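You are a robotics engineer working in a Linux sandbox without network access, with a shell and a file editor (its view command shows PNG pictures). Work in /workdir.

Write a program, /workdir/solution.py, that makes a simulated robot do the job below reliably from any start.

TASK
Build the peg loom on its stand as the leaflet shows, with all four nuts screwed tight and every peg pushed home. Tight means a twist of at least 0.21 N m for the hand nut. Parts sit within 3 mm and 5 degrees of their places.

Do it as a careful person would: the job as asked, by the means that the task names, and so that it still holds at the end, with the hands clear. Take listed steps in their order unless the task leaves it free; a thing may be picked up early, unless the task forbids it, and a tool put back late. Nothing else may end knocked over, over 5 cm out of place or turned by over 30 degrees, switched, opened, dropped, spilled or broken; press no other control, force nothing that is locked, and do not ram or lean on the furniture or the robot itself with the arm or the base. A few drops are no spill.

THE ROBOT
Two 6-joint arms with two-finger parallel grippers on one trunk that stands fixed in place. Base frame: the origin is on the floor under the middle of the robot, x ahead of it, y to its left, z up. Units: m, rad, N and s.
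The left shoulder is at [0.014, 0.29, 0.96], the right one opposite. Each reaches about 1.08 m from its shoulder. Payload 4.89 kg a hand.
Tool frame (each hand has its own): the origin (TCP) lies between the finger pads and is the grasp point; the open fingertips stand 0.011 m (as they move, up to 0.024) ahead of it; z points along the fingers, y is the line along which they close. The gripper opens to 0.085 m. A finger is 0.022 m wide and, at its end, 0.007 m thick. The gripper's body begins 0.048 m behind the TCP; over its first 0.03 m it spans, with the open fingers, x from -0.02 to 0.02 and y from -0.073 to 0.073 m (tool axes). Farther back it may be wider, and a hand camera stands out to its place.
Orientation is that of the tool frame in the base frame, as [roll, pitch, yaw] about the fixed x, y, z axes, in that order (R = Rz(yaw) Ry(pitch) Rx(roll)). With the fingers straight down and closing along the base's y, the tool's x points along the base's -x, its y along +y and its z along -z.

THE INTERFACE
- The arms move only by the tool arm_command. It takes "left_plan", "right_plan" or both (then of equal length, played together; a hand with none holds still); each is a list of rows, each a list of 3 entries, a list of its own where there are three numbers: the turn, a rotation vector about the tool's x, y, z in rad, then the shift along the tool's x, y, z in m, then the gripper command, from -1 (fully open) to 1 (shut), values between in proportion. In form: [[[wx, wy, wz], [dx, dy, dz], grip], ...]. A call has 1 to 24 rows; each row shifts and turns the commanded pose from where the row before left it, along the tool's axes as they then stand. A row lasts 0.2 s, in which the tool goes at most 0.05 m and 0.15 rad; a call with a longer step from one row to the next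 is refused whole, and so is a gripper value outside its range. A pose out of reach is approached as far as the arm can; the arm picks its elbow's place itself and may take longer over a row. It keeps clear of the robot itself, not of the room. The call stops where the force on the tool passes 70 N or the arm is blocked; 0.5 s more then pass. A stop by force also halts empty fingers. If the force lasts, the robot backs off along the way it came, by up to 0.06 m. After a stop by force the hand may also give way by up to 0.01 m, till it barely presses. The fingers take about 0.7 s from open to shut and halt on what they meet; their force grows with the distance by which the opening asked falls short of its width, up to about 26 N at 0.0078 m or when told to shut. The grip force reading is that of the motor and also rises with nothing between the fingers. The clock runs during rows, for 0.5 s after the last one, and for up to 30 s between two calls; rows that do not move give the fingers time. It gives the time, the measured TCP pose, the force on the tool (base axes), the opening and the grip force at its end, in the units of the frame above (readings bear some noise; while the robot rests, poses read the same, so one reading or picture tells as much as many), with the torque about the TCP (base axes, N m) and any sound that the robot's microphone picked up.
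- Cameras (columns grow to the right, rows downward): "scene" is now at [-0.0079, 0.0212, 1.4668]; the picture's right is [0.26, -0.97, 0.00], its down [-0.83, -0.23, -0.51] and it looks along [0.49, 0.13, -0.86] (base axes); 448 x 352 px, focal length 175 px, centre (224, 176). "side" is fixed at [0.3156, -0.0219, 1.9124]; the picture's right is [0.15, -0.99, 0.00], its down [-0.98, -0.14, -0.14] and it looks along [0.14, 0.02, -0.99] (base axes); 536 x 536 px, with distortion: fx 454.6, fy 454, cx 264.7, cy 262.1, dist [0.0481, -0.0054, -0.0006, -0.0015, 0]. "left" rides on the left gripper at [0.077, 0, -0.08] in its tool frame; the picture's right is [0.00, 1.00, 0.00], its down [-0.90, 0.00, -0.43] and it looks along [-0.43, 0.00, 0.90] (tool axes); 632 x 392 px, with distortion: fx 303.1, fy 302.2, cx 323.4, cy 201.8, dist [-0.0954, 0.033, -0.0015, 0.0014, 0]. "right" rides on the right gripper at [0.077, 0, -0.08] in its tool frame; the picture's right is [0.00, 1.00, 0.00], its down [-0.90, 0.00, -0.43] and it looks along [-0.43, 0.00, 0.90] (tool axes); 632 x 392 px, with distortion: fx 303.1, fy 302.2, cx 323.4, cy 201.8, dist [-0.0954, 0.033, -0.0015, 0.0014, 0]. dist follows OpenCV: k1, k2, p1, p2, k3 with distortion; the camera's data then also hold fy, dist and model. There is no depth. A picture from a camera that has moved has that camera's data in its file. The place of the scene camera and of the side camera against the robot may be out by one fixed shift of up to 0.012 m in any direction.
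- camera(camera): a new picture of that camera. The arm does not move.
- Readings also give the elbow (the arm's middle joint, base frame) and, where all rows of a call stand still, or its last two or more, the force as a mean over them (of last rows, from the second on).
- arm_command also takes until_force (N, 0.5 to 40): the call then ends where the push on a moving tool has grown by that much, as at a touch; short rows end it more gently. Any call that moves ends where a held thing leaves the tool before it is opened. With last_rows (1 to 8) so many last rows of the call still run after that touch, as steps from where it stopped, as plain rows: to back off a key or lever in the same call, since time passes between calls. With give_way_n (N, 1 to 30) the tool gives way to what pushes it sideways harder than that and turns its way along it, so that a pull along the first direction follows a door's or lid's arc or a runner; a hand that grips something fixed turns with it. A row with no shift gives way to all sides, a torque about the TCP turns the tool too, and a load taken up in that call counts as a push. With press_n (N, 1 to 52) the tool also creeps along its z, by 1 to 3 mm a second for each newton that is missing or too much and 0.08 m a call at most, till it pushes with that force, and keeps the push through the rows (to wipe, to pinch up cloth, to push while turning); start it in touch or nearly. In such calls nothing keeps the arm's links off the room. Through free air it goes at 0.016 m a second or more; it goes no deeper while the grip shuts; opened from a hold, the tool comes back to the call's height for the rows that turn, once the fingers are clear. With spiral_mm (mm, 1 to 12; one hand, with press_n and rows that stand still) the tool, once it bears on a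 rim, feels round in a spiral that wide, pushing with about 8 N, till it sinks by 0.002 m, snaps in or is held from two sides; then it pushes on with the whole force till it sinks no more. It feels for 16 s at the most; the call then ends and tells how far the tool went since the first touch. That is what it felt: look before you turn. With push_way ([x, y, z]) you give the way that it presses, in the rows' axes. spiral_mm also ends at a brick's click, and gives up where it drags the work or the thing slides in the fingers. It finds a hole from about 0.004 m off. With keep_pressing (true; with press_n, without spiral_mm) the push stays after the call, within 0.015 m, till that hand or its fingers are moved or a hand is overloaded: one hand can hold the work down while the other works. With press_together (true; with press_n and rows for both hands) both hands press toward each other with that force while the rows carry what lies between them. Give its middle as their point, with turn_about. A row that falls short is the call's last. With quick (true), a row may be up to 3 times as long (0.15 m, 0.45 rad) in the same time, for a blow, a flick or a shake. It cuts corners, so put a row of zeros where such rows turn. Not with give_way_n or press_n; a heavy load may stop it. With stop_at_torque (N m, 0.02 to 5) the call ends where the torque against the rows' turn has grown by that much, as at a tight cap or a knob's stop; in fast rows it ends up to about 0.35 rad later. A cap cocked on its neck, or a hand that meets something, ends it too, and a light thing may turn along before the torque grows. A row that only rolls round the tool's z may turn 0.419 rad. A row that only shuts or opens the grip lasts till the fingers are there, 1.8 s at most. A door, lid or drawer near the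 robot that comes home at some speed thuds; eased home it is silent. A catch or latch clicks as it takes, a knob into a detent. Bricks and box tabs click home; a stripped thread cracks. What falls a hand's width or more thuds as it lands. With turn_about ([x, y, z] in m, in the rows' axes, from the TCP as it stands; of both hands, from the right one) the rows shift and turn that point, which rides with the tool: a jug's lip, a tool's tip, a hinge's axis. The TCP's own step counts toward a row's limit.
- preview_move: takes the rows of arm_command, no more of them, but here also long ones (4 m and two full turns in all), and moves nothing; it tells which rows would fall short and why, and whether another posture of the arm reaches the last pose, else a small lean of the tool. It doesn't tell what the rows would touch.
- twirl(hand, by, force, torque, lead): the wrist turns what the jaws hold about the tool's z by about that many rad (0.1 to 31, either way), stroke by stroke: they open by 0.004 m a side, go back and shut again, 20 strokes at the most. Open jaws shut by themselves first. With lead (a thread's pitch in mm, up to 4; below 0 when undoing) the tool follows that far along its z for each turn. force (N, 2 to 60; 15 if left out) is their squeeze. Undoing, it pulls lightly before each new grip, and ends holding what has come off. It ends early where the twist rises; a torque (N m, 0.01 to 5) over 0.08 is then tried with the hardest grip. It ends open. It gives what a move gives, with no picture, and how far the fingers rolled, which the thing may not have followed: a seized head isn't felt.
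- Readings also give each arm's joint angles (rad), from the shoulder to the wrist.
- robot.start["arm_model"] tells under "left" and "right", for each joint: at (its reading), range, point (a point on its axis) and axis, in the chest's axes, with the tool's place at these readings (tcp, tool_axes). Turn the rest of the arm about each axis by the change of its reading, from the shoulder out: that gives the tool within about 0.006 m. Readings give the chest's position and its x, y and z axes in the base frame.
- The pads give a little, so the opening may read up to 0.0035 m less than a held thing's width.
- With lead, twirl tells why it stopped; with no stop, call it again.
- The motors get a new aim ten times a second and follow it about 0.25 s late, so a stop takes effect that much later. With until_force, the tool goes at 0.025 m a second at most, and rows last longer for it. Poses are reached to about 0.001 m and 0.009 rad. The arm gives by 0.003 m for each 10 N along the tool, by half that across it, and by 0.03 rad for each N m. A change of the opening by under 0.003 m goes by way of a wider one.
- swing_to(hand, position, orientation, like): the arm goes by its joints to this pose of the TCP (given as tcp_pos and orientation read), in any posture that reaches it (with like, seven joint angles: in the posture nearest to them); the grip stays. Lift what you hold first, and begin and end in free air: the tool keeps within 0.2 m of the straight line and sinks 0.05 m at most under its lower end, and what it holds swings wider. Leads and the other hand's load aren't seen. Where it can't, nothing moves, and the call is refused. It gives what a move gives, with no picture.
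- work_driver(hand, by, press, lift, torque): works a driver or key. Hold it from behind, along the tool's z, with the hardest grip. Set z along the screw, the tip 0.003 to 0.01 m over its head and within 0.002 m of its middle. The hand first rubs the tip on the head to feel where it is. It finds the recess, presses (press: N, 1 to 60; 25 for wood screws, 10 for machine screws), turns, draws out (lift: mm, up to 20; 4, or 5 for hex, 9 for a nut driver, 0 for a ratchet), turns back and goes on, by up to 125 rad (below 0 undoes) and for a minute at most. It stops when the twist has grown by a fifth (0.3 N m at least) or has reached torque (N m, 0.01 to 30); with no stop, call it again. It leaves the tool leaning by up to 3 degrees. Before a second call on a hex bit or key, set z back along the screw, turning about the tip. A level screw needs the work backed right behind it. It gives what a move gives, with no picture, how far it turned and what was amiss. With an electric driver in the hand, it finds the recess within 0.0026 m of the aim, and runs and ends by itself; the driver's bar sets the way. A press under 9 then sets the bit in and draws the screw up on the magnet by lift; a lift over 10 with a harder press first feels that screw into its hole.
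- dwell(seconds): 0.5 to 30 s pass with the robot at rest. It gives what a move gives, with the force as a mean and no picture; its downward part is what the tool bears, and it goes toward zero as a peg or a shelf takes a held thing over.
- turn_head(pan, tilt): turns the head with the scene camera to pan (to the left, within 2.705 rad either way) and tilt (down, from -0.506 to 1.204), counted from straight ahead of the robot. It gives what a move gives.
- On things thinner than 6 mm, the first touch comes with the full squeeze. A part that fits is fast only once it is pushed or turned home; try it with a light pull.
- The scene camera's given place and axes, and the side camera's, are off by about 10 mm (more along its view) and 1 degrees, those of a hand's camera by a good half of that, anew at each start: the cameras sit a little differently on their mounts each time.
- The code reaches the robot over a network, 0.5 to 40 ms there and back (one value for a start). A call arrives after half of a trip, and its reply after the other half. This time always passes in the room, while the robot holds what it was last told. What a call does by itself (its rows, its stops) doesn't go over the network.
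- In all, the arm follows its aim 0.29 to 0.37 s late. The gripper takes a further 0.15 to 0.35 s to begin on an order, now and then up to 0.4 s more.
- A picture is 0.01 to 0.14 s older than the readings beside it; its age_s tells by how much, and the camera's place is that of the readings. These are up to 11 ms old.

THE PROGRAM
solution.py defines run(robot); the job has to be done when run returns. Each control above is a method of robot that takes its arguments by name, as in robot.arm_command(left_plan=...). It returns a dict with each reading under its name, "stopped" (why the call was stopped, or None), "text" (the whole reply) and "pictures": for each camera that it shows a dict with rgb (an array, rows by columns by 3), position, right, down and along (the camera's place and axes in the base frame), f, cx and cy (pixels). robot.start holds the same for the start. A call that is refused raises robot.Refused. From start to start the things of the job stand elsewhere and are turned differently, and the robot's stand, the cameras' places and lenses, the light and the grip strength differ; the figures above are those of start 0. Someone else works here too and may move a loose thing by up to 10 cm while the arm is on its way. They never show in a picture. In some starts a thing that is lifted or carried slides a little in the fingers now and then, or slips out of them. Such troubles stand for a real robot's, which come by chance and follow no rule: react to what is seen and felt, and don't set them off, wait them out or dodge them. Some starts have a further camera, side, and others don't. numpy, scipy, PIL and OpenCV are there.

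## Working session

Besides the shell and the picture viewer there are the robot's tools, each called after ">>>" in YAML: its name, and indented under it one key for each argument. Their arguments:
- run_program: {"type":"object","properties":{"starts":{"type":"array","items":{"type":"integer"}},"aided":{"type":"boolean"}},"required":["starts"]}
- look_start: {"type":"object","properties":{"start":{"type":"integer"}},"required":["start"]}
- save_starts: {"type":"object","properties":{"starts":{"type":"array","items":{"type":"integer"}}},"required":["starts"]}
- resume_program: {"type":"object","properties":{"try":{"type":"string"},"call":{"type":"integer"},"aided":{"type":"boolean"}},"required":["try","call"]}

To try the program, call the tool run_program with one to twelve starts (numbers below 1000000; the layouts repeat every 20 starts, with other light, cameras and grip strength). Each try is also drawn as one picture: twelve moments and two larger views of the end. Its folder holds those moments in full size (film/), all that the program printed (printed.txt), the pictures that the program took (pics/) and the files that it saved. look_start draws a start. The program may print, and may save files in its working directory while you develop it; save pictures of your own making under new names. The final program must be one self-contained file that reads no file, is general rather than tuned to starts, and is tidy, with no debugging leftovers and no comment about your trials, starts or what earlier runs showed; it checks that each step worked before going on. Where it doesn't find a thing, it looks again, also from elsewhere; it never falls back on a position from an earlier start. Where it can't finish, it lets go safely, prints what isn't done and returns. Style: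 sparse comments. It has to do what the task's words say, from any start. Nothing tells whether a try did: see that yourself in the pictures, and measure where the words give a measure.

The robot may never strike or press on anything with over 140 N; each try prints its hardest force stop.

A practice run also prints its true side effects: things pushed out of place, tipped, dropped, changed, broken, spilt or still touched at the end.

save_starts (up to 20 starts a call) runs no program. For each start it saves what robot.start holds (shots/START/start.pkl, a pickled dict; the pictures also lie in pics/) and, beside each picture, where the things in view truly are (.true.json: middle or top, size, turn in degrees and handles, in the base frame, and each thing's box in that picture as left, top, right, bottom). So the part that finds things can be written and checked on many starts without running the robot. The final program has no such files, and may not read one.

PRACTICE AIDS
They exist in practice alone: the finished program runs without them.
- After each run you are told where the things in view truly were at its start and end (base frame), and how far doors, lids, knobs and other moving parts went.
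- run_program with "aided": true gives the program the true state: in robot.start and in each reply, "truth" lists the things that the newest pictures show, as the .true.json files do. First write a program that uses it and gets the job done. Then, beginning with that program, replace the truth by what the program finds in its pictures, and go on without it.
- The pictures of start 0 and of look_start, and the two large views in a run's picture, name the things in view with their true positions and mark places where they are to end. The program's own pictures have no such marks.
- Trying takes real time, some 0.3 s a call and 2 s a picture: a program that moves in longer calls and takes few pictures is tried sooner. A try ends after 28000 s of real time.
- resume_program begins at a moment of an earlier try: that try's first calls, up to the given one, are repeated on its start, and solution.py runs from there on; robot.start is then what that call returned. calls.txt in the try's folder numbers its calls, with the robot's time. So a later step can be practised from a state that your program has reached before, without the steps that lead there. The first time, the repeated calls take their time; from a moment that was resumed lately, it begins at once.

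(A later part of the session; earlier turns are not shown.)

```bash
cd /workdir; ls; wc -l src/*; cat src/e_build.py
```

```text
__pycache__
base.py
cal0.py
collect.py
dev.py
devtail.py
ed.py
full.py
kin.py
lg.py
m0.pkl
meas.py
mk.py
mon.txt
mont.py
o0.txt
o1.txt
o2.txt
o3.txt
pics
runs
shots
showdata.py
showlog.py
solution.py
src
src_bak1
start0
t1.py
t10.py
t11.py
t12.py
t13.py
t14.py
t2.py
t3.py
t4.py
t5.py
t6.py
t7.py
t8.py
t9.py
v
x1.py
x2.py
x3.py
   75 src/a_geom.py
  178 src/aa_shapes.py
  100 src/b_view.py
  280 src/bb_fit.py
  180 src/c_arm.py
  178 src/d_bench.py
  548 src/e_build.py
 1539 total


class Builder:
    def __init__(self, robot):
        self.arms = [Arm(robot, side) for side in ('left', 'right')]
        self.refused, self.random = robot.Refused, np.random.default_rng(0)
        self.arm, self.bench, self.place, self.free, self.failures = None, None, None, None, 0

    # Moving

    def use(self, arm):
        if self.arm not in (None, arm):
            self.travel(self.arm.park)
        self.arm = arm

    def route(self, goal):
        """Poses through free air to a goal, as low as the things on the table allow, or None."""
        arm, q = self.arm, self.arm.solve(goal)
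        if q is None:
            return None
        cloud = np.r_[self.bench.cloud(arm.load), self.bench.clutter] if self.bench else np.zeros((0, 3))
        hand = hand_boxes(max(arm.width, 0.0425 * (1 - arm.order)))

        def room(T):
            gap = gaps(T, hand, cloud)
            return np.minimum(gap, gaps(T @ arm.hold, np.array([span(arm.load.shape.half)]), cloud)) if arm.load else gap

        need = np.minimum(np.minimum(room(arm.T), room(goal)), 0.02) - 0.003
        floor = min(lowest(arm.T, hand), lowest(goal, hand), self.bench.table + 0.03) - 0.003 if self.bench else 0
        for z in [0, *np.arange(max(arm.p[2], goal[2, 3]), HIGH + 0.08, 0.02)]:
            up, over = (shifted(T, max(z - T[2, 3], 0) * Z) for T in (arm.T, goal))
            path = arm.line(arm.T, up) + arm.line(up, over, arm.twist_to(q)) + arm.line(over, goal)
            if all(lowest(T, hand) > floor and (room(T) >= need).all() for T in path) and all(arm.solve(T) is not None for T in path[::3]):
                return path
        return None

    def travel(self, goal):
        path = self.route(goal)
        if path is None:
            raise Trouble(f'no free way for the {self.arm.side} arm')
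        self.arm.follow(path)

    def ranked(self, arm, options, opening, part, hover):
        """Yields the hand poses that are free and within reach, the best first. Options are (penalty, pose)."""
        cloud, hand, rated = self.bench.cloud(part), hand_boxes(opening), []
        for penalty, T in options:
            if T[2, 2] < -0.5 and lowest(T, hand) > self.bench.table + 0.001:
                near = cloud[norm(cloud - T[:3, 3], axis=1) < 0.33]
                room = min(gaps(U, hand, near).min(initial=1) for U in (T, backed(T, 0.02), backed(T, 0.05)))
                if room > 0.001:
                    wrist, penalty = arm.guess(T)[5], penalty + self.failures * self.random.random()
                    rated.append((penalty + 600 * max(0.008 - room, 0) + 0.3 * abs(wrist - arm.q[5]) + 3 * (abs(wrist) > 2.8), T))
        for _, T in sorted(rated, key=lambda item: item[0]):
            if arm.reaches(backed(T, hover), T):
                yield T

    # Looking

    def overview(self, reach=0.0):
        views = []
        for arm, y in ((self.arms[1], -0.15), (self.arms[0], 0.1), (self.arms[0], 0.42)):
            self.use(arm)
            arm.set_opening(0.085)
            for x, pitch in ((0.48, 0.4), (0.62, -0.1)):
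                self.travel(pose([x - reach, y * (1 + 4 * reach), HIGH], tool(0, pitch)))
                views.append(arm.look())
        return views

    def survey(self, target, count, distance=0.3, first=0):
        """Pictures of a place from several sides."""
        arm, views = self.arm, []
        arm.set_opening(0.085)
        ahead, hand = heading(self.bench.stand.p - arm.points[0]) / 2, hand_boxes(0.085)
        cloud = np.r_[self.bench.cloud(), self.bench.clutter]
        for yaw, pitch, aside, scale in VANTAGES[first:]:
            R = tool(ahead + yaw, pitch)
            T = pose(target + R @ (aside * Y - CAMERA - distance * scale * GAZE), R)
            path = gaps(T, hand, cloud).min() > 0.03 and arm.reaches(T) and self.route(T)
            if path:
                arm.follow(path)
                views.append(arm.look())
            if len(views) == count:
                break
        return views

    def prepare(self):
        """Finds the things on the table and calibrates both hand cameras on them."""
        for arm in self.arms:
            arm.step(shifted(arm.T, (HIGH - arm.p[2]) * Z), 0.04)
        for arm in self.arms:
            self.use(arm)
        for reach in (0, 0.08, -0.05):
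            try:
                self.bench = None
                views = self.overview(reach)
                self.bench = bench = Bench(views)
                for arm in self.arms:
                    self.use(arm)
                    side = [t.p for t in bench.others(bench.stand) if t.shape is not LEAFLET and (t.p - bench.stand.p) @ (-bench.stand.p[1], bench.stand.p[0], 0) * arm.points[0, 1] > 0]
                    aim = bench.stand.p + np.clip(np.mean(side or [bench.stand.p], axis=0) - bench.stand.p, -0.18, 0.18)
                    views += self.survey(aim * (0.92, 1, 1), 7)
                    if bench.calibrate(arm, [view for view in views if view.arm is arm]) > 0.6:
                        raise Trouble(f'the pictures of the {arm.side} camera do not agree')
                break
            except Trouble as trouble:
                print('looking again:', trouble)
        else:
            raise Trouble('the workplace could not be made out')
        bench.find_leaflets(views)
        bench.update(views, bench.stand.p, 0.5)
        bench.chart(views)
        lines = sorted((0.082, -0.082), key=lambda x: -norm(apply(bench.stand.T, x * X)[:2]))
        if lines[0] < 0:
            bench.place_stand(spun(bench.stand.T, np.pi))

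    def look_at(self, place, count, distance=0.32, first=0):
        self.use(min(self.arms, key=lambda arm: abs(arm.distance(place) - 0.5) + 0.15 * (arm is not self.arm)))
        return self.survey(np.array([*place[:2], self.bench.table]), count, distance, first)

    def search(self, shape):
        """Looks around the place of the last work, and farther out while no loose part of that shape is known."""
        bench, guesses = self.bench, []
        sweep = [bench.stand.p + turn(a * Z) @ (0.24 * X) for a in (1.6, -1.6, 3.1, -0.7, 0.7, -2.4, 2.4)]
        for i, place in enumerate([self.place, bench.stand.p] + sweep):
            views = self.look_at(place, 3)
            if views:
                bench.update(views, place, 0.28)
            if views and bench.missing(shape) > 0:
                guesses.append(bench.find_astray(shape, views + self.look_at(place, 2, 0.27, 3), place))
                self.note('astray', None, [guesses[-1][1] / 1000, *(guesses[-1][0].p if guesses[-1][0] else ())])
                if guesses[-1][1] > 0.55:
                    break
            if bench.missing(shape) <= 0 or i > 0 and any(part.shape is shape for part in bench.loose):
                return
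        if guesses and max(sure for _, sure in guesses) > 0.25:
            bench.loose.append(max(guesses, key=lambda guess: guess[1])[0])

    # Handling

    def pinches(self, part, yaws, pitches, offsets, tips, width):
        """Hand poses whose fingertips reach down to that height around points along the part, with penalties."""
        pads, options = hand_boxes(width)[:2], []
        for yaw, pitch, offset in itertools.product(yaws, pitches, offsets):
            T = pose(part.p + offset, tool(yaw, pitch)) @ pose((0.011 * np.sin(pitch), 0, 0.003 - pads[0, 1, 2]))
            height = max(tips + offset[2], self.bench.table + 0.002)
            options.append((8 * abs(pitch) + 100 * norm(offset), shifted(T, (height - lowest(T, pads)) * Z)))
        return options

    def grasps(self, part):
        """The hand poses that pinch a part squarely, and the width that they meet."""
        shape, standing = part.shape, abs(part.axis[2]) > 0.7
        yaws = np.arange(24) * np.pi / 12 if standing else heading(part.axis) + np.array([0, np.pi])
        if standing and shape is NUT:
            yaws = heading(part.T[:3, 0]) + (np.arange(12) + 0.5) * FACET
        width = 2 * (shape.half[np.abs(part.T[2, 1:3]).argmin() + 1] if shape.long else shape.half[0])
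        offsets = (0, 0.02, -0.02, 0.04, -0.04) if shape.long else (0.009,) if shape is PEG and not standing else (0,)
        pitches = (0, 0.96, 0.8, -0.6, -0.8) if not part.upright else (0,) if standing else (0, 0.25, -0.25, 0.5, -0.5)
        tips = part.p[2] - (0.0005 if shape is PEG and standing else 0.008 if shape is ROD else 0.0045)
        return self.pinches(part, yaws, pitches, np.outer(offsets, part.axis), tips, width), width

    @staticmethod
    def places(shape, targets, hold):
        """Hand poses that bring a held part to one of the targets, in any of its equivalent turns."""
        turns = (0, np.pi) if shape.long else np.arange(24) * np.pi / 12
        return [(penalty, spun(T, angle) @ inverse(hold)) for penalty, T in targets for angle in turns]

    def by_reach(self, *places):
        return sorted(self.arms, key=lambda arm: sum(abs(arm.distance(p) - 0.52) for p in places) + 0.15 * (arm is not self.arm))

    def plan(self, part, targets):
        """An arm and a grasp with which the part can be taken and brought to one of the targets."""
        options, width = self.grasps(part)
        for slack, arm in itertools.product((0.014, 0.008), self.by_reach(part.p, targets[0][1][:3, 3])):
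            for grasp in itertools.islice(self.ranked(arm, options, width + slack, part, 0.08), 12):
                places = self.places(part.shape, targets, inverse(grasp) @ part.T)
                if next(self.ranked(arm, places, width + 0.01, part, 0.06), None) is not None:
                    return arm, inverse(part.T) @ grasp, width, slack
        return None

    def inspect(self, part, grasp):
        """Fits a part from above the hand pose that grasps it."""
        arm = self.arm
        wide = part.shape.long and self.route(grasp @ pose((0.03, 0, -0.15)))
        if wide:
            arm.follow(wide)
        else:
            self.travel(backed(grasp, 0.08))
        view = arm.look()
        return best_fit(part, [view], self.bench.others(part), FLAT, 0.008), view

    def pinch(self, part, grasp, width, leeway):
        """Goes down to a grasp, unless it is held up by more than the leeway, and shuts the fingers."""
        arm, way = self.arm, grasp[:3, 2]
        above = backed(grasp, (part.cloud[:, 2].max() + 0.005 + leeway - lowest(grasp, hand_boxes(width)[:2])) / -way[2])
        self.travel(above)
        arm.settle(above, 0.001)
        self.free = arm.force
        left = arm.advance(grasp, way, 5)
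        if left > leeway:
            raise Trouble(f'the fingers met something beside the {part.shape.name}')
        arm.settle(backed(grasp, (left + 0.002) * bool(arm.stopped and left > 0.0015)), 0.0007, 3)
        arm.grip(0)
        arm.grip_width = arm.width

    def take(self, part, arm, grasp, width, slack):
        self.use(arm)
        arm.set_opening(width + slack)
        planned, self.place = part.T @ grasp, part.p
        fit, _ = self.inspect(part, planned)
        if not fit.good:
            raise Trouble(f'the {part.shape.name} is not where it was')
        if abs(part.axis[2]) > 0.7:
            facet = wrap(heading(fit.T[:3, 0]) - heading(part.T[:3, 0]), FACET) * (part.shape is NUT)
            grasp = spun(shifted(planned, fit.p - part.p), facet)
        elif fit.T[:3, 2] @ part.T[:3, 2] > 0:
            grasp = fit.T @ grasp
        else:
            part.T = fit.T
            raise Trouble(f'the {part.shape.name} lies the other way round')
        part.T = fit.T
        self.pinch(part, grasp, width, 0.0015)
        self.note('width', None, [arm.width])
        if not -0.0055 < arm.width - width < 0.003:
            raise Trouble(f'the {part.shape.name} was not caught squarely')
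        # The pads centre the part and square it up, so only its pitch and its place along them are as seen.
        seen, meant = inverse(arm.T) @ part.T, inverse(grasp) @ part.T
        pitch = rotvec(seen[:3, :3] @ meant[:3, :3].T)[1]
        arm.load, arm.hold = part, pose(seen[:3, 3] * (1, 0, 1), turn(pitch * Y) @ meant[:3, :3])

    def lift(self):
        """Raises the held part straight up until it is clear of all that is next to it."""
        arm = self.arm
        cloud, body = self.bench.cloud(arm.load), arm.load.cloud
        near = cloud[cKDTree(body[:, :2]).query(cloud[:, :2])[0] < 0.012, 2]
        arm.step(shifted(arm.T, np.clip(near.max(initial=0) + 0.02 - body[:, 2].min(), 0.035, 0.08) * Z))

    def release(self):
        arm = self.arm
        arm.load = None
        arm.grip(arm.width + 0.012)
        arm.step(backed(arm.T, 0.045), 0.012)

    def set_down(self, targets):
        """Puts the held part on the table."""
        arm, part = self.arm, self.arm.load
        goal = next(self.ranked(arm, self.places(part.shape, targets, arm.hold), arm.width + 0.012, part, 0.06), None)
        if goal is None:
            raise Trouble(f'no free place for the {part.shape.name}')
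        self.travel(shifted(goal, 0.04 * Z))
        arm.settle(shifted(goal, (0.03 if part.astray else 0.012) * Z), 0.002)
        free = arm.force
        arm.advance(shifted(goal, -0.003 * Z), -Z, 3, 0.002)
        arm.relax(free)
        self.release()
        part.T, self.place = shifted(part.T, (self.bench.table - part.cloud[:, 2].min()) * Z), part.p

    def put_aside(self):
        """Lays the held part on the open table, the way up that it is nearest to."""
        part = self.arm.load
        up = min((rest[2, :3] for rest in part.shape.rests), key=lambda side: -side @ part.T[2, :3])
        level = turn(swing(part.axis, part.axis * (1, 1, 0) if abs(part.axis[2]) < 0.7 else np.sign(part.axis[2]) * Z)) @ part.T[:3, :3]
        if part.shape is not ROD and up @ level[2] > 0.95:
            level = turn(swing(level @ up, Z)) @ level
        spots = self.bench.spots(part, [turn(a * Z) @ level for a in np.arange(4 if part.shape.long else 1) * np.pi / 4])
        self.set_down(spots[:4] + spots[4:400:20])

    def relay(self, part, turns):
        """Moves a part to a free place on the table, in one of these orientations; False if that can't be done."""
        spots = self.bench.spots(part, turns)
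        targets = spots[:4] + spots[4:400:20]
        way = targets and self.plan(part, targets)
        if way:
            self.take(part, *way)
            self.lift()
            self.set_down(targets)
        return bool(way)

    def rough_grasps(self, part):
        """Yields arms, hand poses, widths and openings that get some hold on a part which lies awkwardly."""
        long, extent = part.shape.long, part.cloud - part.p
        offsets = np.outer((0, 0.025, -0.025, 0.05, -0.05) if long else (0, 0.008, -0.008), part.axis)
        for skew in (0,) if long else (0, np.pi / 2, 0.35, -0.35, 1.2, -1.2, 0.8, -0.8):
            yaws = heading(part.axis) + skew + np.array([0, np.pi])
            width = np.ptp(extent @ tool(yaws[0])[:, 1])
            shifts = [offset * (long or skew < 0.5) + d * tool(yaws[0])[:, 0] for offset in offsets for d in ((0,) if long else (0, 0.008, -0.008))]
            options = self.pinches(part, yaws, (0, 0.3, -0.3, 0.6, -0.6, 0.9), shifts, part.p[2] - 0.005, width)
            for slack, arm in itertools.product((0.02, 0.01), self.by_reach(part.p)):
                for grasp in self.ranked(arm, options, width + slack, part, 0.08):
                    yield arm, grasp, width, width + slack

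    def rescue(self, part):
        """Takes a part that lies awkwardly to the open table and looks how it came to rest."""
        self.place = part.p
        arm, grasp, width, opening = next(self.rough_grasps(part), (None,) * 4)
        if arm is None:
            raise Trouble(f'the fingers can not get at the {part.shape.name}')
        self.use(arm)
        arm.set_opening(opening)
        self.travel(backed(grasp, 0.08))
        self.pinch(part, grasp, width, 0.008)
        self.note('rough width', None, [arm.width, width])
        if arm.width < 0.005:
            raise Trouble(f'the fingers missed the {part.shape.name}')
        hold = inverse(arm.T) @ part.T
        part.astray, arm.grip_width = True, 0.0
        arm.load, arm.hold = part, pose(hold[:3, 3] * (1, 0, 1), hold[:3, :3])
        arm.step(backed(arm.T, 0.04), 0.01)
        self.lift()
        self.put_aside()
        self.search(part.shape)

    # Assembling

    def check_hold(self, view):
        """Takes a slide of the part between the pads into account."""
        arm = self.arm
        freedoms = np.array([[*Z, 0, 0, 0], [*arm.R[:, 0], 0, 0, 0], [0, 0, 0, *arm.R[:, 1]]])[:3 if arm.load.shape in (RAIL, BAR) else 1]
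        fits = [best_fit(Thing(arm.load.shape, shifted(arm.load.T, -drop * Z)), [view], [], freedoms, 0.003) for drop in (0, 0.004, 0.008)]
        fit = max(fits, key=lambda f: f.score + 0.05 * (f is fits[0]))
        self.note('hold', fit, np.r_[arm.R.T @ (fit.p - arm.load.p), rotvec(fit.T[:3, :3] @ arm.load.T[:3, :3].T) @ arm.R[:, 1]])
        if fit.good:
            arm.load.T, arm.hold = fit.T, inverse(arm.T) @ pose(fit.p, fit.T[:3, :3] if arm.load.shape.long else arm.load.T[:3, :3])

    def guided(self, shape, target, view):
        """Corrects a target by the very studs or holes that the part is to meet."""
        bench = self.bench
        if shape is NUT:
            guide = Thing(STUD, pose([*target[:2, 3], bench.table]))
            fit = Fit(guide, [view], [self.arm.load], FLAT[:2], 0.003)
        elif shape in (BAR, PEG):
            guide = bench.stand if shape is BAR else min((t for t in bench.built if t.shape is BAR), key=lambda t: norm(t.p - target[:3, 3]))
            fit = Fit(guide, [view], bench.others(guide, bench.stand), FLAT, 0.002)
        else:
            return target
        closer = fit.T @ inverse(guide.T) @ target
        self.note('guide', fit, np.r_[closer[:2, 3] - target[:2, 3], rotvec(closer[:3, :3] @ target[:3, :3].T)[2]])
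        return closer if fit.quality > 0.45 and norm(closer[:3, 3] - target[:3, 3]) < (0.002 if shape is BAR else 0.005) else target

    def aim(self, seat):
        """Measures the loom and the held part from above; gives the hand pose that seats the part."""
        arm, bench, part = self.arm, self.bench, self.arm.load
        options = self.places(part.shape, [(0, bench.stand.T @ seat)], arm.hold)
        if part.shape is NUT:
            options = [(abs(arm.guess(T)[5] + 2.4), T) for _, T in options]
        goal = next(self.ranked(arm, options, arm.width + 0.012, part, 0.06), None)
        if goal is None:
            raise Trouble(f'the place of the {part.shape.name} is out of reach')
        seat = inverse(bench.stand.T) @ goal @ arm.hold
        hover = shifted(goal, (ENTRY[part.shape] + 0.045) * Z)
        aside = shifted(hover, bench.stand.T[:3, :3] @ (seat[:3, 3] * (0, -1, 0)) if part.shape is RAIL else 0.03 * goal[:3, 0])
        self.travel(aside if part.shape.long and arm.solve(aside) is not None else hover)
        view = arm.look()
        self.check_hold(view)
        if not bench.measure_loom([view]):
            raise Trouble('the stand is not where it was')
        return self.guided(part.shape, bench.stand.T @ seat, view) @ inverse(arm.hold)

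    def note(self, *args):
        pass

    def insert(self, goal):
        """Lowers the held part onto its studs or into its notches or hole; False if it stays above its seat."""
        arm, part = self.arm, self.arm.load
        entry, force, home, seat = ENTRY[part.shape], PUSH[part.shape], HOME[part.shape], (goal @ arm.hold)[2, 3]
        self.travel(shifted(goal, (entry + 0.012) * Z))
        arm.settle(shifted(goal, (entry + 0.003) * Z), 0.00045)
        self.note('above', None, np.r_[(arm.p - goal[:3, 3])[:2], rotvec(arm.R @ goal[:3, :3].T)])
        free, start = arm.force, arm.q[5]
        arm.press(force)
        self.note('insert', None, np.r_[(arm.p - goal[:3, 3])[:2], part.p[2] - seat, (arm.force - free) / 1000])
        if part.shape is NUT:
            home = max(home, part.p[2] - seat - 0.0005)
            arm.roll(self.wrist_range(part)[1] - start, press_n=force)
            self.note('first turn', None, np.r_[(arm.p - goal[:3, 3])[:2], part.p[2] - seat, (arm.q[5] - start) / 1000, (arm.force - free) / 1000])
            part.left = 0.0076 - PITCH * (arm.q[5] - start) / (2 * np.pi)
            if part.p[2] - seat > home:
                arm.roll(start - arm.q[5])
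                return False
        else:
            if part.p[2] - seat > home:
                self.check_hold(arm.look())
            if part.p[2] - seat > entry - 0.003:
                arm.press(force, 4, spiral_mm=3)
                self.note('spiral', None, np.r_[(arm.p - goal[:3, 3])[:2], part.p[2] - seat, (arm.force - free) / 1000])
            if part.p[2] - seat > home or part.shape is PEG:
                arm.press(1.6 * force, 5)
                self.note('harder', None, np.r_[(arm.p - goal[:3, 3])[:2], part.p[2] - seat, (arm.force - free) / 1000])
        done = part.p[2] - seat < home
        arm.relax(free)
        return done

    def wrist_range(self, nut):
        """The wrist angles between which the hand can turn about the vertical where it is."""
        arm = self.arm
        cloud, hand = self.bench.cloud(nut), hand_boxes(arm.width + 0.012)
        ends = [arm.q[5], arm.q[5]]
        for i, step in enumerate((-0.1, 0.1)):
            while abs(ends[i] + step) < 2.85 and gaps(spun(arm.T, arm.q[5] - ends[i] - step), hand, cloud).min() > 0.003:
                ends[i] += step
        return ends

    def tighten(self, nut):
        """Runs a nut down its stud stroke by stroke, then turns it slowly until it twice stands the torque."""
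        way = self.plan(nut, [(0, nut.T)])
        if way is None:
            raise Trouble('the nut is out of reach')
        self.take(nut, *way)
        arm, free, torque = self.arm, self.free, max(TORQUE - 0.02 * self.failures, 0.27)
        arm.load, over = None, arm.p - nut.seat[2, 3] * Z
        (low, high), stops, strained = self.wrist_range(nut), 0, 0.0
        for _ in range(60):
            quick = min(2 * np.pi * (nut.seat[2, 3] - NUT_SEAT) / PITCH - 0.8, high - arm.q[5])
            if high - arm.q[5] < 0.4 and not stops:
                arm.relax(free)
                arm.grip(arm.grip_width + 0.012)
                arm.roll(-FACET * int((arm.q[5] - low) / FACET))
                arm.settle(pose(over + nut.seat[2, 3] * Z, turn(swing(arm.R[:, 2], -Z)) @ arm.R), 0.0007, 3)
                arm.grip(0)
                continue
            start, twist = arm.q[5], arm.torque[2]
            if quick > 0.2 and not strained:
                strained = 0.01 * (not arm.roll(quick, lead=PITCH, stop_at_torque=0.15))
            else:
                # Pressing on the nut keeps the stand from turning along.
                ended = arm.roll(0.15 if stops else 0.39, 0.05, press_n=6, stop_at_torque=max(torque - twist, 0.05))
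                stops = 0 if ended else stops + 1
                strained += (arm.q[5] - start) * (abs(arm.torque[2]) > 0.1)
            nut.seat = shifted(nut.seat, -min(PITCH * (arm.q[5] - start) / (2 * np.pi), nut.seat[2, 3] - NUT_SEAT) * Z)
            self.note('stroke %d' % bool(arm.stopped), None, np.r_[arm.p - over - NUT_SEAT * Z, nut.seat[2, 3] - NUT_SEAT, arm.width, np.r_[arm.q[5] - start, arm.torque[2], arm.force[2] - free[2]] / 1000])
            if stops == 2 or strained > 1.2 or norm((arm.p - over)[:2]) > 0.005:
                break
        arm.relax(free)
        self.release()
        if stops < 2:
            raise Trouble('the nut does not get tight')
        nut.seat = pose([*nut.seat[:2, 3], NUT_SEAT])
        self.confirm(nut, nut.seat)
        return True

    def confirm(self, part, seat):
        """Looks whether the part just let go of sits in its place."""
        bench = self.bench
        level = turn(swing(part.axis, part.axis * (1, 1, 0)) if part.shape is ROD else swing(part.T[:3, 2] * np.sign(part.T[2, 2]), Z))
        part.T = pose([*part.p[:2], bench.table + seat[2, 3]], level @ part.T[:3, :3])
        fit, view = self.inspect(part, backed(self.arm.T, -0.045))
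        bench.measure_loom([view], 0.008)
        part.T = fit.T
        self.note('seated', fit, fit.p - (bench.stand.T @ seat)[:3, 3])
        if not fit.good or not bench.fills(part, seat):
            raise Trouble(f'the {part.shape.name} is not in its place')

    def fetch(self, shape, target):
        """Takes a part that can go straight to the target, or else gets one ready and gives None."""
        parts = sorted((t for t in self.bench.loose if t.shape is shape), key=lambda t: (not t.upright, norm(t.p - target[:3, 3])))
        if not parts:
            raise Trouble(f'no loose {shape.name} is in sight')
        for part in parts:
            way = part.upright and self.plan(part, [(0, target)])
            if way:
                self.take(part, *way)
                return part
        for part in parts:
            leans = (0, 0.4, 0.8) if shape is NUT and not part.upright else (0,)
            if self.relay(part, [turn(a * Z) @ turn(lean * X) for lean in leans for a in np.arange(4 if shape.long else 1) * np.pi / 4]):
                return None
        self.rescue(parts[0])
        return None

    def install(self, shape, seat):
        """Brings a part to its seat; False if something else had to be seen to first."""
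        bench = self.bench
        for part in bench.loose:
            if part.shape is shape and bench.fills(part, seat):
                bench.count_built(part, pose([*seat[:2, 3], max(part.p[2] - bench.table, seat[2, 3]) if shape is NUT else seat[2, 3]], seat[:3, :3]))
                return True
            if bench.in_the_way(part):
                self.rescue(part)
                return False
        part = self.fetch(shape, bench.stand.T @ seat)
        if part is None:
            return False
        for _ in range(2):
            self.lift()
            if self.insert(self.aim(seat)):
                break
        else:
            raise Trouble(f'the {shape.name} does not go in')
        seat, self.place = shifted(seat, part.left * Z) if shape is NUT else seat, part.p
        self.release()
        self.confirm(part, seat)
        bench.count_built(part, seat)
        return True

    def recover(self, shape):
        """Frees the hand and looks how things stand."""
        arm = self.arm
        if arm.holding:
            self.lift()
            self.put_aside()
        else:
            if arm.load in self.bench.loose:
                self.bench.loose.remove(arm.load)
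                self.place = arm.p
            self.release()
        self.search(shape)

    def persist(self, shape, action, *arguments):
        self.failures, troubled = 0, False
        for _ in range(12):
            try:
                if troubled:
                    self.recover(shape)
                    troubled = False
                if action(*arguments):
                    return
            except (Trouble, self.refused) as trouble:
                print('trying again:', trouble)
                self.failures, troubled = self.failures + 1, True
        raise Trouble(f'gave up on a {shape.name}')

    def audit(self):
        """Looks over the whole loom; a rod or peg that has left its place becomes due again."""
        bench = self.bench
        views = self.look_at(bench.stand.p, 3)
        bench.measure_loom(views)
        for part in [t for t in bench.built if t.shape in (ROD, PEG)]:
            fit = Fit(part, views, bench.others(part, bench.stand), UPRIGHT, 0.003)
            self.note('audit ' + part.shape.name, fit, fit.p - part.p)

    def build(self):
        self.prepare()
        self.place = self.bench.stand.p
        for shape, seat in self.bench.due():
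            self.persist(shape, self.install, shape, seat)
            if shape is NUT:
                self.persist(shape, self.tighten, self.bench.built[-1])
        self.audit()
        self.travel(self.arm.park)

    def work(self):
        try:
            self.build()
        except Trouble as trouble:
            print('not finished:', trouble)


def run(robot):
    Builder(robot).work()
```

```bash
cd /workdir; cat src/a_geom.py src/aa_shapes.py src/c_arm.py
```

```text
"""Builds the peg loom: rails, bars, nuts, lease rods, then the pegs of the far and of the near bar."""
import itertools
import re

import cv2
import numpy as np
from scipy import ndimage
from scipy.optimize import least_squares
from scipy.spatial import ConvexHull, cKDTree
from scipy.spatial.transform import Rotation

X, Y, Z = np.eye(3)
norm = np.linalg.norm


class Trouble(Exception):
    """A step did not work and may be tried again."""


def turn(v):
    return cv2.Rodrigues(np.asarray(v, float))[0]


def rotvec(R):
    return Rotation.from_matrix(R).as_rotvec()


def wrap(a, period=2 * np.pi):
    return (a + period / 2) % period - period / 2


def heading(v):
    return np.arctan2(v[1], v[0])


def swing(a, b):
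    """The rotation vector of the least turn from direction a to b."""
    axis = np.cross(a, b)
    return axis / max(norm(axis), 1e-12) * np.arctan2(norm(axis), a @ b)


def pose(p, R=np.eye(3)):
    T = np.eye(4)
    T[:3, :3], T[:3, 3] = R, p
    return T


def inverse(T):
    return pose(-T[:3, :3].T @ T[:3, 3], T[:3, :3].T)


def apply(T, points):
    return np.asarray(points, float) @ T[:3, :3].T + T[:3, 3]


def shifted(T, d):
    return pose(T[:3, 3] + d, T[:3, :3])


def backed(T, distance):
    return shifted(T, -distance * T[:3, 2])


def spun(T, angle):
    return pose(T[:3, 3], turn(angle * Z) @ T[:3, :3])


def tool(yaw, pitch=0.0):
    """Fingers down, the camera behind the direction yaw; a positive pitch makes it look down more steeply."""
    return turn(yaw * Z) @ turn((np.pi + pitch) * Y)



def ramp(value, low, high):
    return np.clip((value - low) / (high - low), 0, 1)


class Solid:
    """A convex piece: its corners, points all over it, and the outlines that a camera sees on it."""

    def __init__(self, corners, cloud):
        self.corners, self.cloud, self.outlines = corners, cloud, []

    def show(self, points, contrast, facing=None, mark=False):
        self.outlines.append((np.array(points, float), np.array(contrast, float), facing, mark))
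        return self

    def moved(self, T):
        solid = Solid(apply(T, self.corners), apply(T, self.cloud))
        for points, contrast, facing, mark in self.outlines:
            solid.show(apply(T, points), contrast, None if facing is None else T[:3, :3] @ facing, mark)
        return solid


def grid(*axes):
    return np.array(list(itertools.product(*axes)), float)


def circle(r, z, x=0.0, y=0.0):
    a = np.linspace(0, 2 * np.pi, 48, endpoint=False)
    return np.c_[x + r * np.cos(a), y + r * np.sin(a), np.full(48, z)]


def box(x, y, z, spacing=0.008):
    cloud = grid(*(np.linspace(low, high, int(np.ceil((high - low) / spacing)) + 1) for low, high in (x, y, z)))
    return Solid(grid(x, y, z), cloud[((cloud == cloud.min(0)) | (cloud == cloud.max(0))).any(1)])


def lathe(*profile):
    corners = np.concatenate([circle(r, z) for z, r in profile])
    levels = np.linspace(profile[0][0], profile[-1][0], int((profile[-1][0] - profile[0][0]) / 0.007) + 2)
    return Solid(corners, np.concatenate([circle(np.interp(z, *zip(*profile)), z)[::4] for z in levels]))


def span(half, middle=0.0):
    return middle - half, middle + half


class Shape:
    """rests lists the ways in which it can lie, as a turn and the height of its origin; the first is upright."""

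    def __init__(self, name, colour, solids, rests=((0 * X, 0.0),)):
        self.name, self.colour, self.solids = name, colour, solids
        self.rests = [pose(z * Z, turn(v)) for v, z in rests]
        self.cloud = np.concatenate([solid.cloud for solid in solids])
        self.half = np.abs(self.cloud).max(0)
        self.long = bool(self.half[0] > 0.1)


DARK, TAN = (0, -1, 0), (1, -0.5, -0.5)
STUDS = grid((0.082, -0.082), (0.1, -0.1))
PEG_HOLES = 0.031 * np.arange(-2, 3)


def make_stand():
    solids = [box(span(0.025), span(0.085), (0, 0.0165)).show(grid(span(0.025), span(0.085), [0.0165]), (1, -0.7, 0), Z)]
    for y in (0.1, -0.1):
        solids.append(box(span(0.105), span(0.0175, y), (0, 0.02)).show(grid(span(0.105), span(0.0175, y), [0.02]), (1, -0.7, 0), Z))
    solids += [lathe((0.02, 0.004), (0.065, 0.004)).moved(pose([x, y, 0])) for x, y in STUDS]
    return Shape('stand', 'warm', solids)


def make_beam(name, colour, contrast, length, width, stud, notches=(), blind=()):
    x, y, z = span(length / 2), span(width / 2), span(0.009)
    solid = box(x, y, z)
    for side in (1, -1):
        solid.show(grid(x, [side * y[1]], z), contrast, side * Y).show(grid(x, y, [side * z[1]]), contrast, side * Z)
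        for at in (stud, -stud):
            solid.show(circle(0.0044, side * z[1], at), DARK, side * Z, True)
        for at in notches:
            solid.show(grid(span(0.0063, at), [side * y[1]], (0.001, 0.009)), DARK, side * Y, True)
    for at in notches:
        solid.show(grid(span(0.0063, at), y, [z[1]]), (0, 0, -1), Z, True)
    for at in blind:
        solid.show(circle(0.004, z[1], at), DARK, Z, True)
    rests = [(0 * X, 0.009), (np.pi / 2 * X, y[1]), (-np.pi / 2 * X, y[1]), (np.pi * X, 0.009)]
    return Shape(name, colour, [solid], rests)


def make_nut():
    solid = lathe((-0.009, 0.016), (0.009, 0.016))
    solid.show(grid(span(0.0142), [0], span(0.009)), (0, 0, 1), Y)
    lobes = 0.0143 + 0.0016 * np.cos(np.arange(48) * np.pi / 4)
    for side in (1, -1):
        solid.show(circle(lobes, side * 0.009), (0, 0, 1), side * Z).show(circle(0.005, side * 0.009), (0, -0.5, -0.5), side * Z, True)
    return Shape('nut', 'pale', [solid], [(0 * X, 0.009), (np.pi / 2 * X, 0.0135)])


def make_peg():
    profiles = (((-0.0195, 0.003), (-0.0185, 0.0039), (-0.0065, 0.0039)), ((-0.0065, 0.0065), (-0.0035, 0.0065), (0.0005, 0.005)),
                ((0.0005, 0.005), (0.0065, 0.0065), (0.0165, 0.0065), (0.0195, 0.0047)))
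    solids = [solid.show(solid.corners, TAN) for solid in (lathe(*profile) for profile in profiles)]
    return Shape('peg', 'warm', solids, [(0 * X, 0.0195), (np.pi / 2 * Y, 0.0065), (np.pi * Y, 0.0195)])


def make_rod():
    solid = lathe((-0.12, 0.006), (0.12, 0.006))
    return Shape('rod', 'warm', [solid.show(solid.corners, TAN).moved(pose(0 * X, turn(np.pi / 2 * Y)))], [(0 * X, 0.014)])


def make_stud():
    solid = lathe((0.056, 0.004), (0.064, 0.004), (0.065, 0.0032))
    return Shape('stud', 'pale', [solid.show(solid.corners, (0, -0.8, 1))])


def make_block():
    solid = box(span(0.105), span(0.04), (0, 0.018)).show(grid(span(0.105), span(0.04), [0.018]), (-0.5, 0, 1), Z)
    for x, y in grid(0.044 * np.arange(-2, 3), span(0.023)):
        solid.show(circle(0.0043, 0.018, x, y), DARK, Z, True)
    return Shape('block', 'teal', [solid])


def make_leaflet():
    """Its origin is the middle of the lower edge; x points to the back."""
    strips = [box((0, 0), span(0.213), (z, z + 0.052), 0.011).moved(pose(0 * X, turn(0.45 * Y))) for z in np.arange(6) * 0.052]
    return Shape('leaflet', 'pale', strips)


STAND, STUD, BLOCK, LEAFLET = make_stand(), make_stud(), make_block(), make_leaflet()
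NUT, PEG, ROD = make_nut(), make_peg(), make_rod()
RAIL = make_beam('rail', 'pale', (1, 0, 0), 0.21, 0.026, 0.082, notches=(0.026, -0.026))
BAR = make_beam('bar', 'green', (0, 1, -0.6), 0.236, 0.028, 0.1, blind=PEG_HOLES)
RACK = Shape('rack', 'warm', [box(span(0.07), span(0.009), (0, 0.006))] + [box(span(0.007, x), span(0.035), (0, 0.02)) for x in (0.072, -0.072)])


def hand_boxes(opening):
    """The gripper with its camera and wrist, as lower and upper corners in the tool frame."""
    y = opening / 2
    tip = np.sqrt(0.0575 ** 2 - (y - 0.0057) ** 2) - 0.033
    finger = [(0.011, y, y + 0.0105, tip - 0.015, tip), (0.011, y, y + 0.0145, tip - 0.0375, tip - 0.015),
              (0.015, y, y + 0.031, tip - 0.052, tip - 0.0375), (0.02, y, min(y + 0.043, 0.073), tip - 0.075, tip - 0.052)]
    boxes = [((-x, side * y0, z0), (x, side * y1, z1)) for x, y0, y1, z0, z1 in finger for side in (1, -1)]
    boxes += [((-0.02, -0.07, -0.095), (0.02, 0.07, -0.048)), ((-0.04, -0.04, -0.14), (0.04, 0.04, -0.068)),
              ((0.03, -0.028, -0.125), (0.102, 0.028, -0.064)), ((-0.06, -0.06, -0.36), (0.06, 0.06, -0.14))]
    return np.sort(boxes, axis=1)


class Thing:
    def __init__(self, shape, T):
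        self.shape, self.T, self.seat, self.astray = shape, T, None, False

    @property
    def axis(self):
        return self.T[:3, 0 if self.shape.long else 2]

    @property
    def upright(self):
        return self.shape is ROD or (abs(self.T[2, 2]) if self.shape is NUT else self.T[2, 2]) > 0.9

    @property
    def p(self):
        return self.T[:3, 3]

    @property
    def cloud(self):
        return apply(self.T, self.shape.cloud)


KIT = {RAIL: 2, BAR: 2, ROD: 2, NUT: 4, PEG: 10}
ENTRY = {RAIL: 0.045, BAR: 0.027, NUT: 0.009, ROD: 0.009, PEG: 0.013}
PUSH = {RAIL: 8, BAR: 8, NUT: 4, ROD: 6, PEG: 8}
HOME = {RAIL: 0.0035, BAR: 0.0035, NUT: 0.0079, ROD: 0.0035, PEG: 0.0025}
HUE = {RAIL: 'pine', BAR: 'green', NUT: 'ivory', ROD: 'orange', PEG: 'tan'}
NUT_SEAT, PITCH, TORQUE, FACET = 0.065, 0.00125, 0.33, np.pi / 6
ACROSS = turn(np.pi / 2 * Z)
STEPS = ([(RAIL, pose([0, y, 0.029])) for y in (0.1, -0.1)] + [(BAR, pose([x, 0, 0.047], ACROSS)) for x in (0.082, -0.082)]
         + [(NUT, pose([x, y, NUT_SEAT])) for x, y in STUDS] + [(ROD, pose([x, 0, 0.035], ACROSS)) for x in (0.026, -0.026)]
         + [(PEG, pose([x, y, 0.0625])) for x in (0.082, -0.082) for y in PEG_HOLES])

HIGH, WRIST_STEP = 1.15, 0.009
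CAMERA, GAZE = np.array([0.077, 0, -0.08]), np.array([-0.43, 0, 0.903])
VANTAGES = ((0, 0.3, 0, 1.1), (1.3, 0.1, 0.05, 1), (-1.3, 0.1, -0.05, 1), (-1.3, 0.35, 0.08, 0.9), (0, -0.2, -0.08, 0.9), (0, 0.1, 0.07, 0.7),
            (1.3, 0.35, -0.08, 0.9), (0.6, 0, 0, 1.2), (-0.6, 0, 0, 1.2), (0, -0.3, 0.08, 1.1), (2.4, 0.5, 0, 1), (-2.4, 0.5, 0, 1))


class Arm:
    def __init__(self, robot, side):
        self.robot, self.side = robot, side
        model = robot.start['arm_model'][side]
        self.joints = [i for i, axis in enumerate(model['axis']) if any(axis)]
        self.home, self.limits, points, axes = (np.array(model[k])[self.joints] for k in ('at', 'range', 'point', 'axis'))
        chest = pose(robot.start['chest position'], np.array(robot.start['chest axes']).T)
        self.points = apply(chest, points)
        self.axes = axes / norm(axes, axis=1)[:, None] @ chest[:3, :3].T
        self.tip = chest @ pose(model['tcp'], np.array(model['tool_axes']).T)
        # The last joint is counted so that it grows as the hand rolls about its z.
        self.signs = np.r_[np.ones(5), np.sign(self.axes[5] @ self.tip[:3, 2])]
        self.axes, self.home, self.limits = self.axes * self.signs[:, None], self.home * self.signs, np.sort(self.limits * self.signs[:, None])
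        self.park = pose(self.points[0] * (1, 1, 0) + (0.3, np.sign(self.points[0, 1]) * 0.18, HIGH), tool(0))
        self.mount, self.tone = np.zeros(6), np.array([-0.12, -0.13])
        self.order = -1.0
        self.load, self.hold, self.grip_width = None, np.eye(4), 0.0
        self.read(robot.start)

    def read(self, reply):
        get = lambda key: np.array(reply[f'{self.side}_{key}'], float)
        self.T = pose(get('tcp_pos'), Rotation.from_euler('xyz', get('orientation')).as_matrix())
        self.p, self.R = self.T[:3, 3], self.T[:3, :3]
        self.q = get('joint angles')[self.joints] * self.signs
        self.width, self.force, self.torque = float(get('width')), get('contact_force'), get('ft_torque')
        self.stopped = reply['stopped']
        if self.load:
            self.load.T = self.T @ self.hold

    @property
    def holding(self):
        return self.load is not None and self.width > max(self.grip_width - 0.0065, 0.004)

    def look(self):
        return View(self.robot.camera(camera=self.side)['pictures'][self.side], self)

    def distance(self, p):
        return norm((p - self.points[0])[:2])

    def chain(self, q):
        """The tool's pose and each joint's point and axis."""
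        R, t, points, axes = np.eye(3), np.zeros(3), [], []
        for point, axis, angle in zip(self.points, self.axes, q - self.home):
            points.append(R @ point + t)
            axes.append(R @ axis)
            R = R @ turn(axis * angle)
            t = points[-1] - R @ point
        return pose(t, R) @ self.tip, np.array(points), np.array(axes)

    def guess(self, T):
        q = self.home.copy()
        pan = wrap(heading(T[:3, 3] - self.points[0]) - heading(self.tip[:3, 3] - self.points[0]))
        level = turn(swing(T[:3, 2], -Z)) @ T[:3, 1]
        q[0] += pan * self.axes[0, 2]
        q[5] = wrap(q[5] + (heading(level) - heading(self.tip[:3, 1]) - pan) * self.axes[5, 2])
        return q

    def solve(self, T):
        """Joint angles for a pose with the elbow up and some margin to every limit, or None."""
        q = self.guess(T)
        for _ in range(25):
            now, points, axes = self.chain(q)
            error = np.r_[T[:3, 3] - now[:3, 3], rotvec(T[:3, :3] @ now[:3, :3].T)]
            if norm(error) < 5e-4:
                q[5] = wrap(q[5])
                inside = np.all(q > self.limits[:, 0] + 0.05) and np.all(q < self.limits[:, 1] - 0.05)
                return q if inside and 0.4 < q[4] < np.pi - 0.4 else None
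            J = np.c_[np.cross(axes, now[:3, 3] - points), axes].T
            step = np.linalg.solve(J.T @ J + 1e-5 * np.eye(6), J.T @ error)
            q += step * min(1, 0.5 / np.abs(step).max())
            q[2] = np.clip(q[2], 0.22, self.limits[2, 1] - 0.06)
        return None

    def reaches(self, *poses):
        """Whether the arm can go through these poses; near its body the robot itself is asked."""
        angles = [self.solve(T) for T in poses]
        if any(q is None for q in angles) or np.ptp([q[5] for q in angles]) > 2:
            return False
        if all(T[0, 3] > 0.4 and T[2, 2] < -0.9 for T in poses):
            return True
        high = [shifted(T, max(1.05 - T[2, 3], 0) * Z) for T in (self.T, poses[0])]
        way = self.line(*high, self.twist_to(angles[0]))
        way = high[:1] + way[::-len(way) // 6][::-1] + list(poses)
        short = self.robot.preview_move(**{self.side + '_plan': self.rows(way)}).get(self.side + ' hand would fall short')
        return all(int(row) <= len(way) - len(poses) for row in re.findall(r'\d+', (short or '').split('(')[0]))

    def line(self, A, B, twist=None, step=0.04):
        """Poses from A to B; twist picks the way round about the tool's axis."""
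        lean = swing(A[:3, 2], B[:3, 2])
        roll = heading((turn(lean) @ A[:3, :3]).T @ B[:3, 0])
        if twist is not None:
            roll = twist + wrap(roll - twist)
        way = B[:3, 3] - A[:3, 3]
        n = int(max(norm(way) / step, np.hypot(norm(lean), roll) / 0.14)) + 1
        return [pose(A[:3, 3] + way * t, turn(lean * t) @ A[:3, :3] @ turn(roll * t * Z)) for t in np.arange(1, n + 1) / n]

    def twist_to(self, q):
        """The roll about the tool's axis that keeps the wrist within its range on the way to q."""
        return -(q - self.q)[[0, 5]] @ np.sign(self.axes[[0, 5], 2])

    def rows(self, poses):
        steps = [inverse(A) @ B for A, B in zip([self.T] + poses, poses)]
        return [[rotvec(S[:3, :3]).tolist(), S[:3, 3].tolist(), self.order] for S in steps]

    def still(self, count):
        return [[[0, 0, 0], [0, 0, 0], self.order]] * count

    def play(self, rows, **options):
        """Plays rows; False if they ended at the touch or twist asked for."""
        for i in range(0, len(rows), 24):
            self.read(self.robot.arm_command(**{self.side + '_plan': rows[i:i + 24]}, **options))
            if self.load and not self.holding:
                raise Trouble(f'the {self.load.shape.name} has slipped out')
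            if self.stopped and not (options and 'asked' in self.stopped or 'spiral_mm' in options and not re.search('limit|left the', self.stopped)):
                raise Trouble(self.stopped)
            if self.stopped:
                return False
        return True

    def follow(self, path):
        self.play(self.rows(path) + self.still(3))
        if norm(self.p - path[-1][:3, 3]) > 0.02:
            raise Trouble(f'the {self.side} arm fell short')

    def steady(self, T):
        """The nearest pose that the wrist can hold: it turns in steps about each of the tool's axes."""
        error = rotvec(self.R.T @ T[:3, :3])
        return pose(T[:3, 3], self.R @ turn(WRIST_STEP * np.round(error / WRIST_STEP) * (np.abs(error) > 0.56 * WRIST_STEP)))

    def step(self, T, step=0.02, **options):
        return self.play(self.rows(self.line(self.T, self.steady(T), step=step)) + self.still(3), **options)

    def settle(self, T, tolerance, tries=10):
        """Corrects the pose in free air until the point between the fingertips is within tolerance."""
        for i in range(tries + 1):
            near = self.steady(T)
            error = apply(T, 0.025 * Z) - apply(pose(self.p, near[:3, :3]), 0.025 * Z)
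            if i == tries or norm(error * (1, 1, 0.3)) < tolerance + 0.00005 * i and np.allclose(near[:3, :3], self.R):
                break
            self.step(pose(self.p + error, T[:3, :3]))
        if norm(error) > tolerance + 0.003:
            raise Trouble(f'the {self.side} hand does not get there')

    def advance(self, T, way, force, step=0.004):
        """Goes to T along way, or until it meets something with that force; gives the distance left."""
        for _ in range(6):
            left = (T[:3, 3] - self.p) @ way
            if left < 0.0006 or not self.step(shifted(T, -max(left - 0.015, 0) * way), step, until_force=force):
                break
        return (T[:3, 3] - self.p) @ way

    def press(self, force, rows=8, **options):
        """Pushes down until the hand bears with that force and sinks no more."""
        for _ in range(8):
            before = self.p[2]
            self.play(self.still(rows), press_n=force, push_way=(-self.R[2]).tolist(), **options)
            if options or before - self.p[2] < 0.004 and self.force[2] > 0.6 * force:
                return

    def relax(self, free):
        """Gives way until the hand bears no more than it did in free air."""
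        for _ in range(3):
            push = self.R.T @ (self.force - free)
            if norm(push) < 2.5:
                return
            self.play([[[0, 0, 0], (push * (0.00012, 0.00012, 0.00027)).clip(-0.008, 0.008).tolist(), self.order]] + self.still(3))

    def roll(self, angle, rate=0.4, lead=0.0, **options):
        """Turns about the tool's axis by at most rate in a row, and goes along it by lead for each full turn."""
        count = int(abs(angle) / rate) + 1
        return self.play([[[0, 0, angle / count], [0, 0, lead * angle / count / (2 * np.pi)], self.order]] * count + self.still(2), **options)

    def set_opening(self, width):
        self.order = float(np.clip(1 - 2 * width / 0.085, -1, 1))

    def grip(self, width):
        self.set_opening(width)
        self.play(self.still(3))
```

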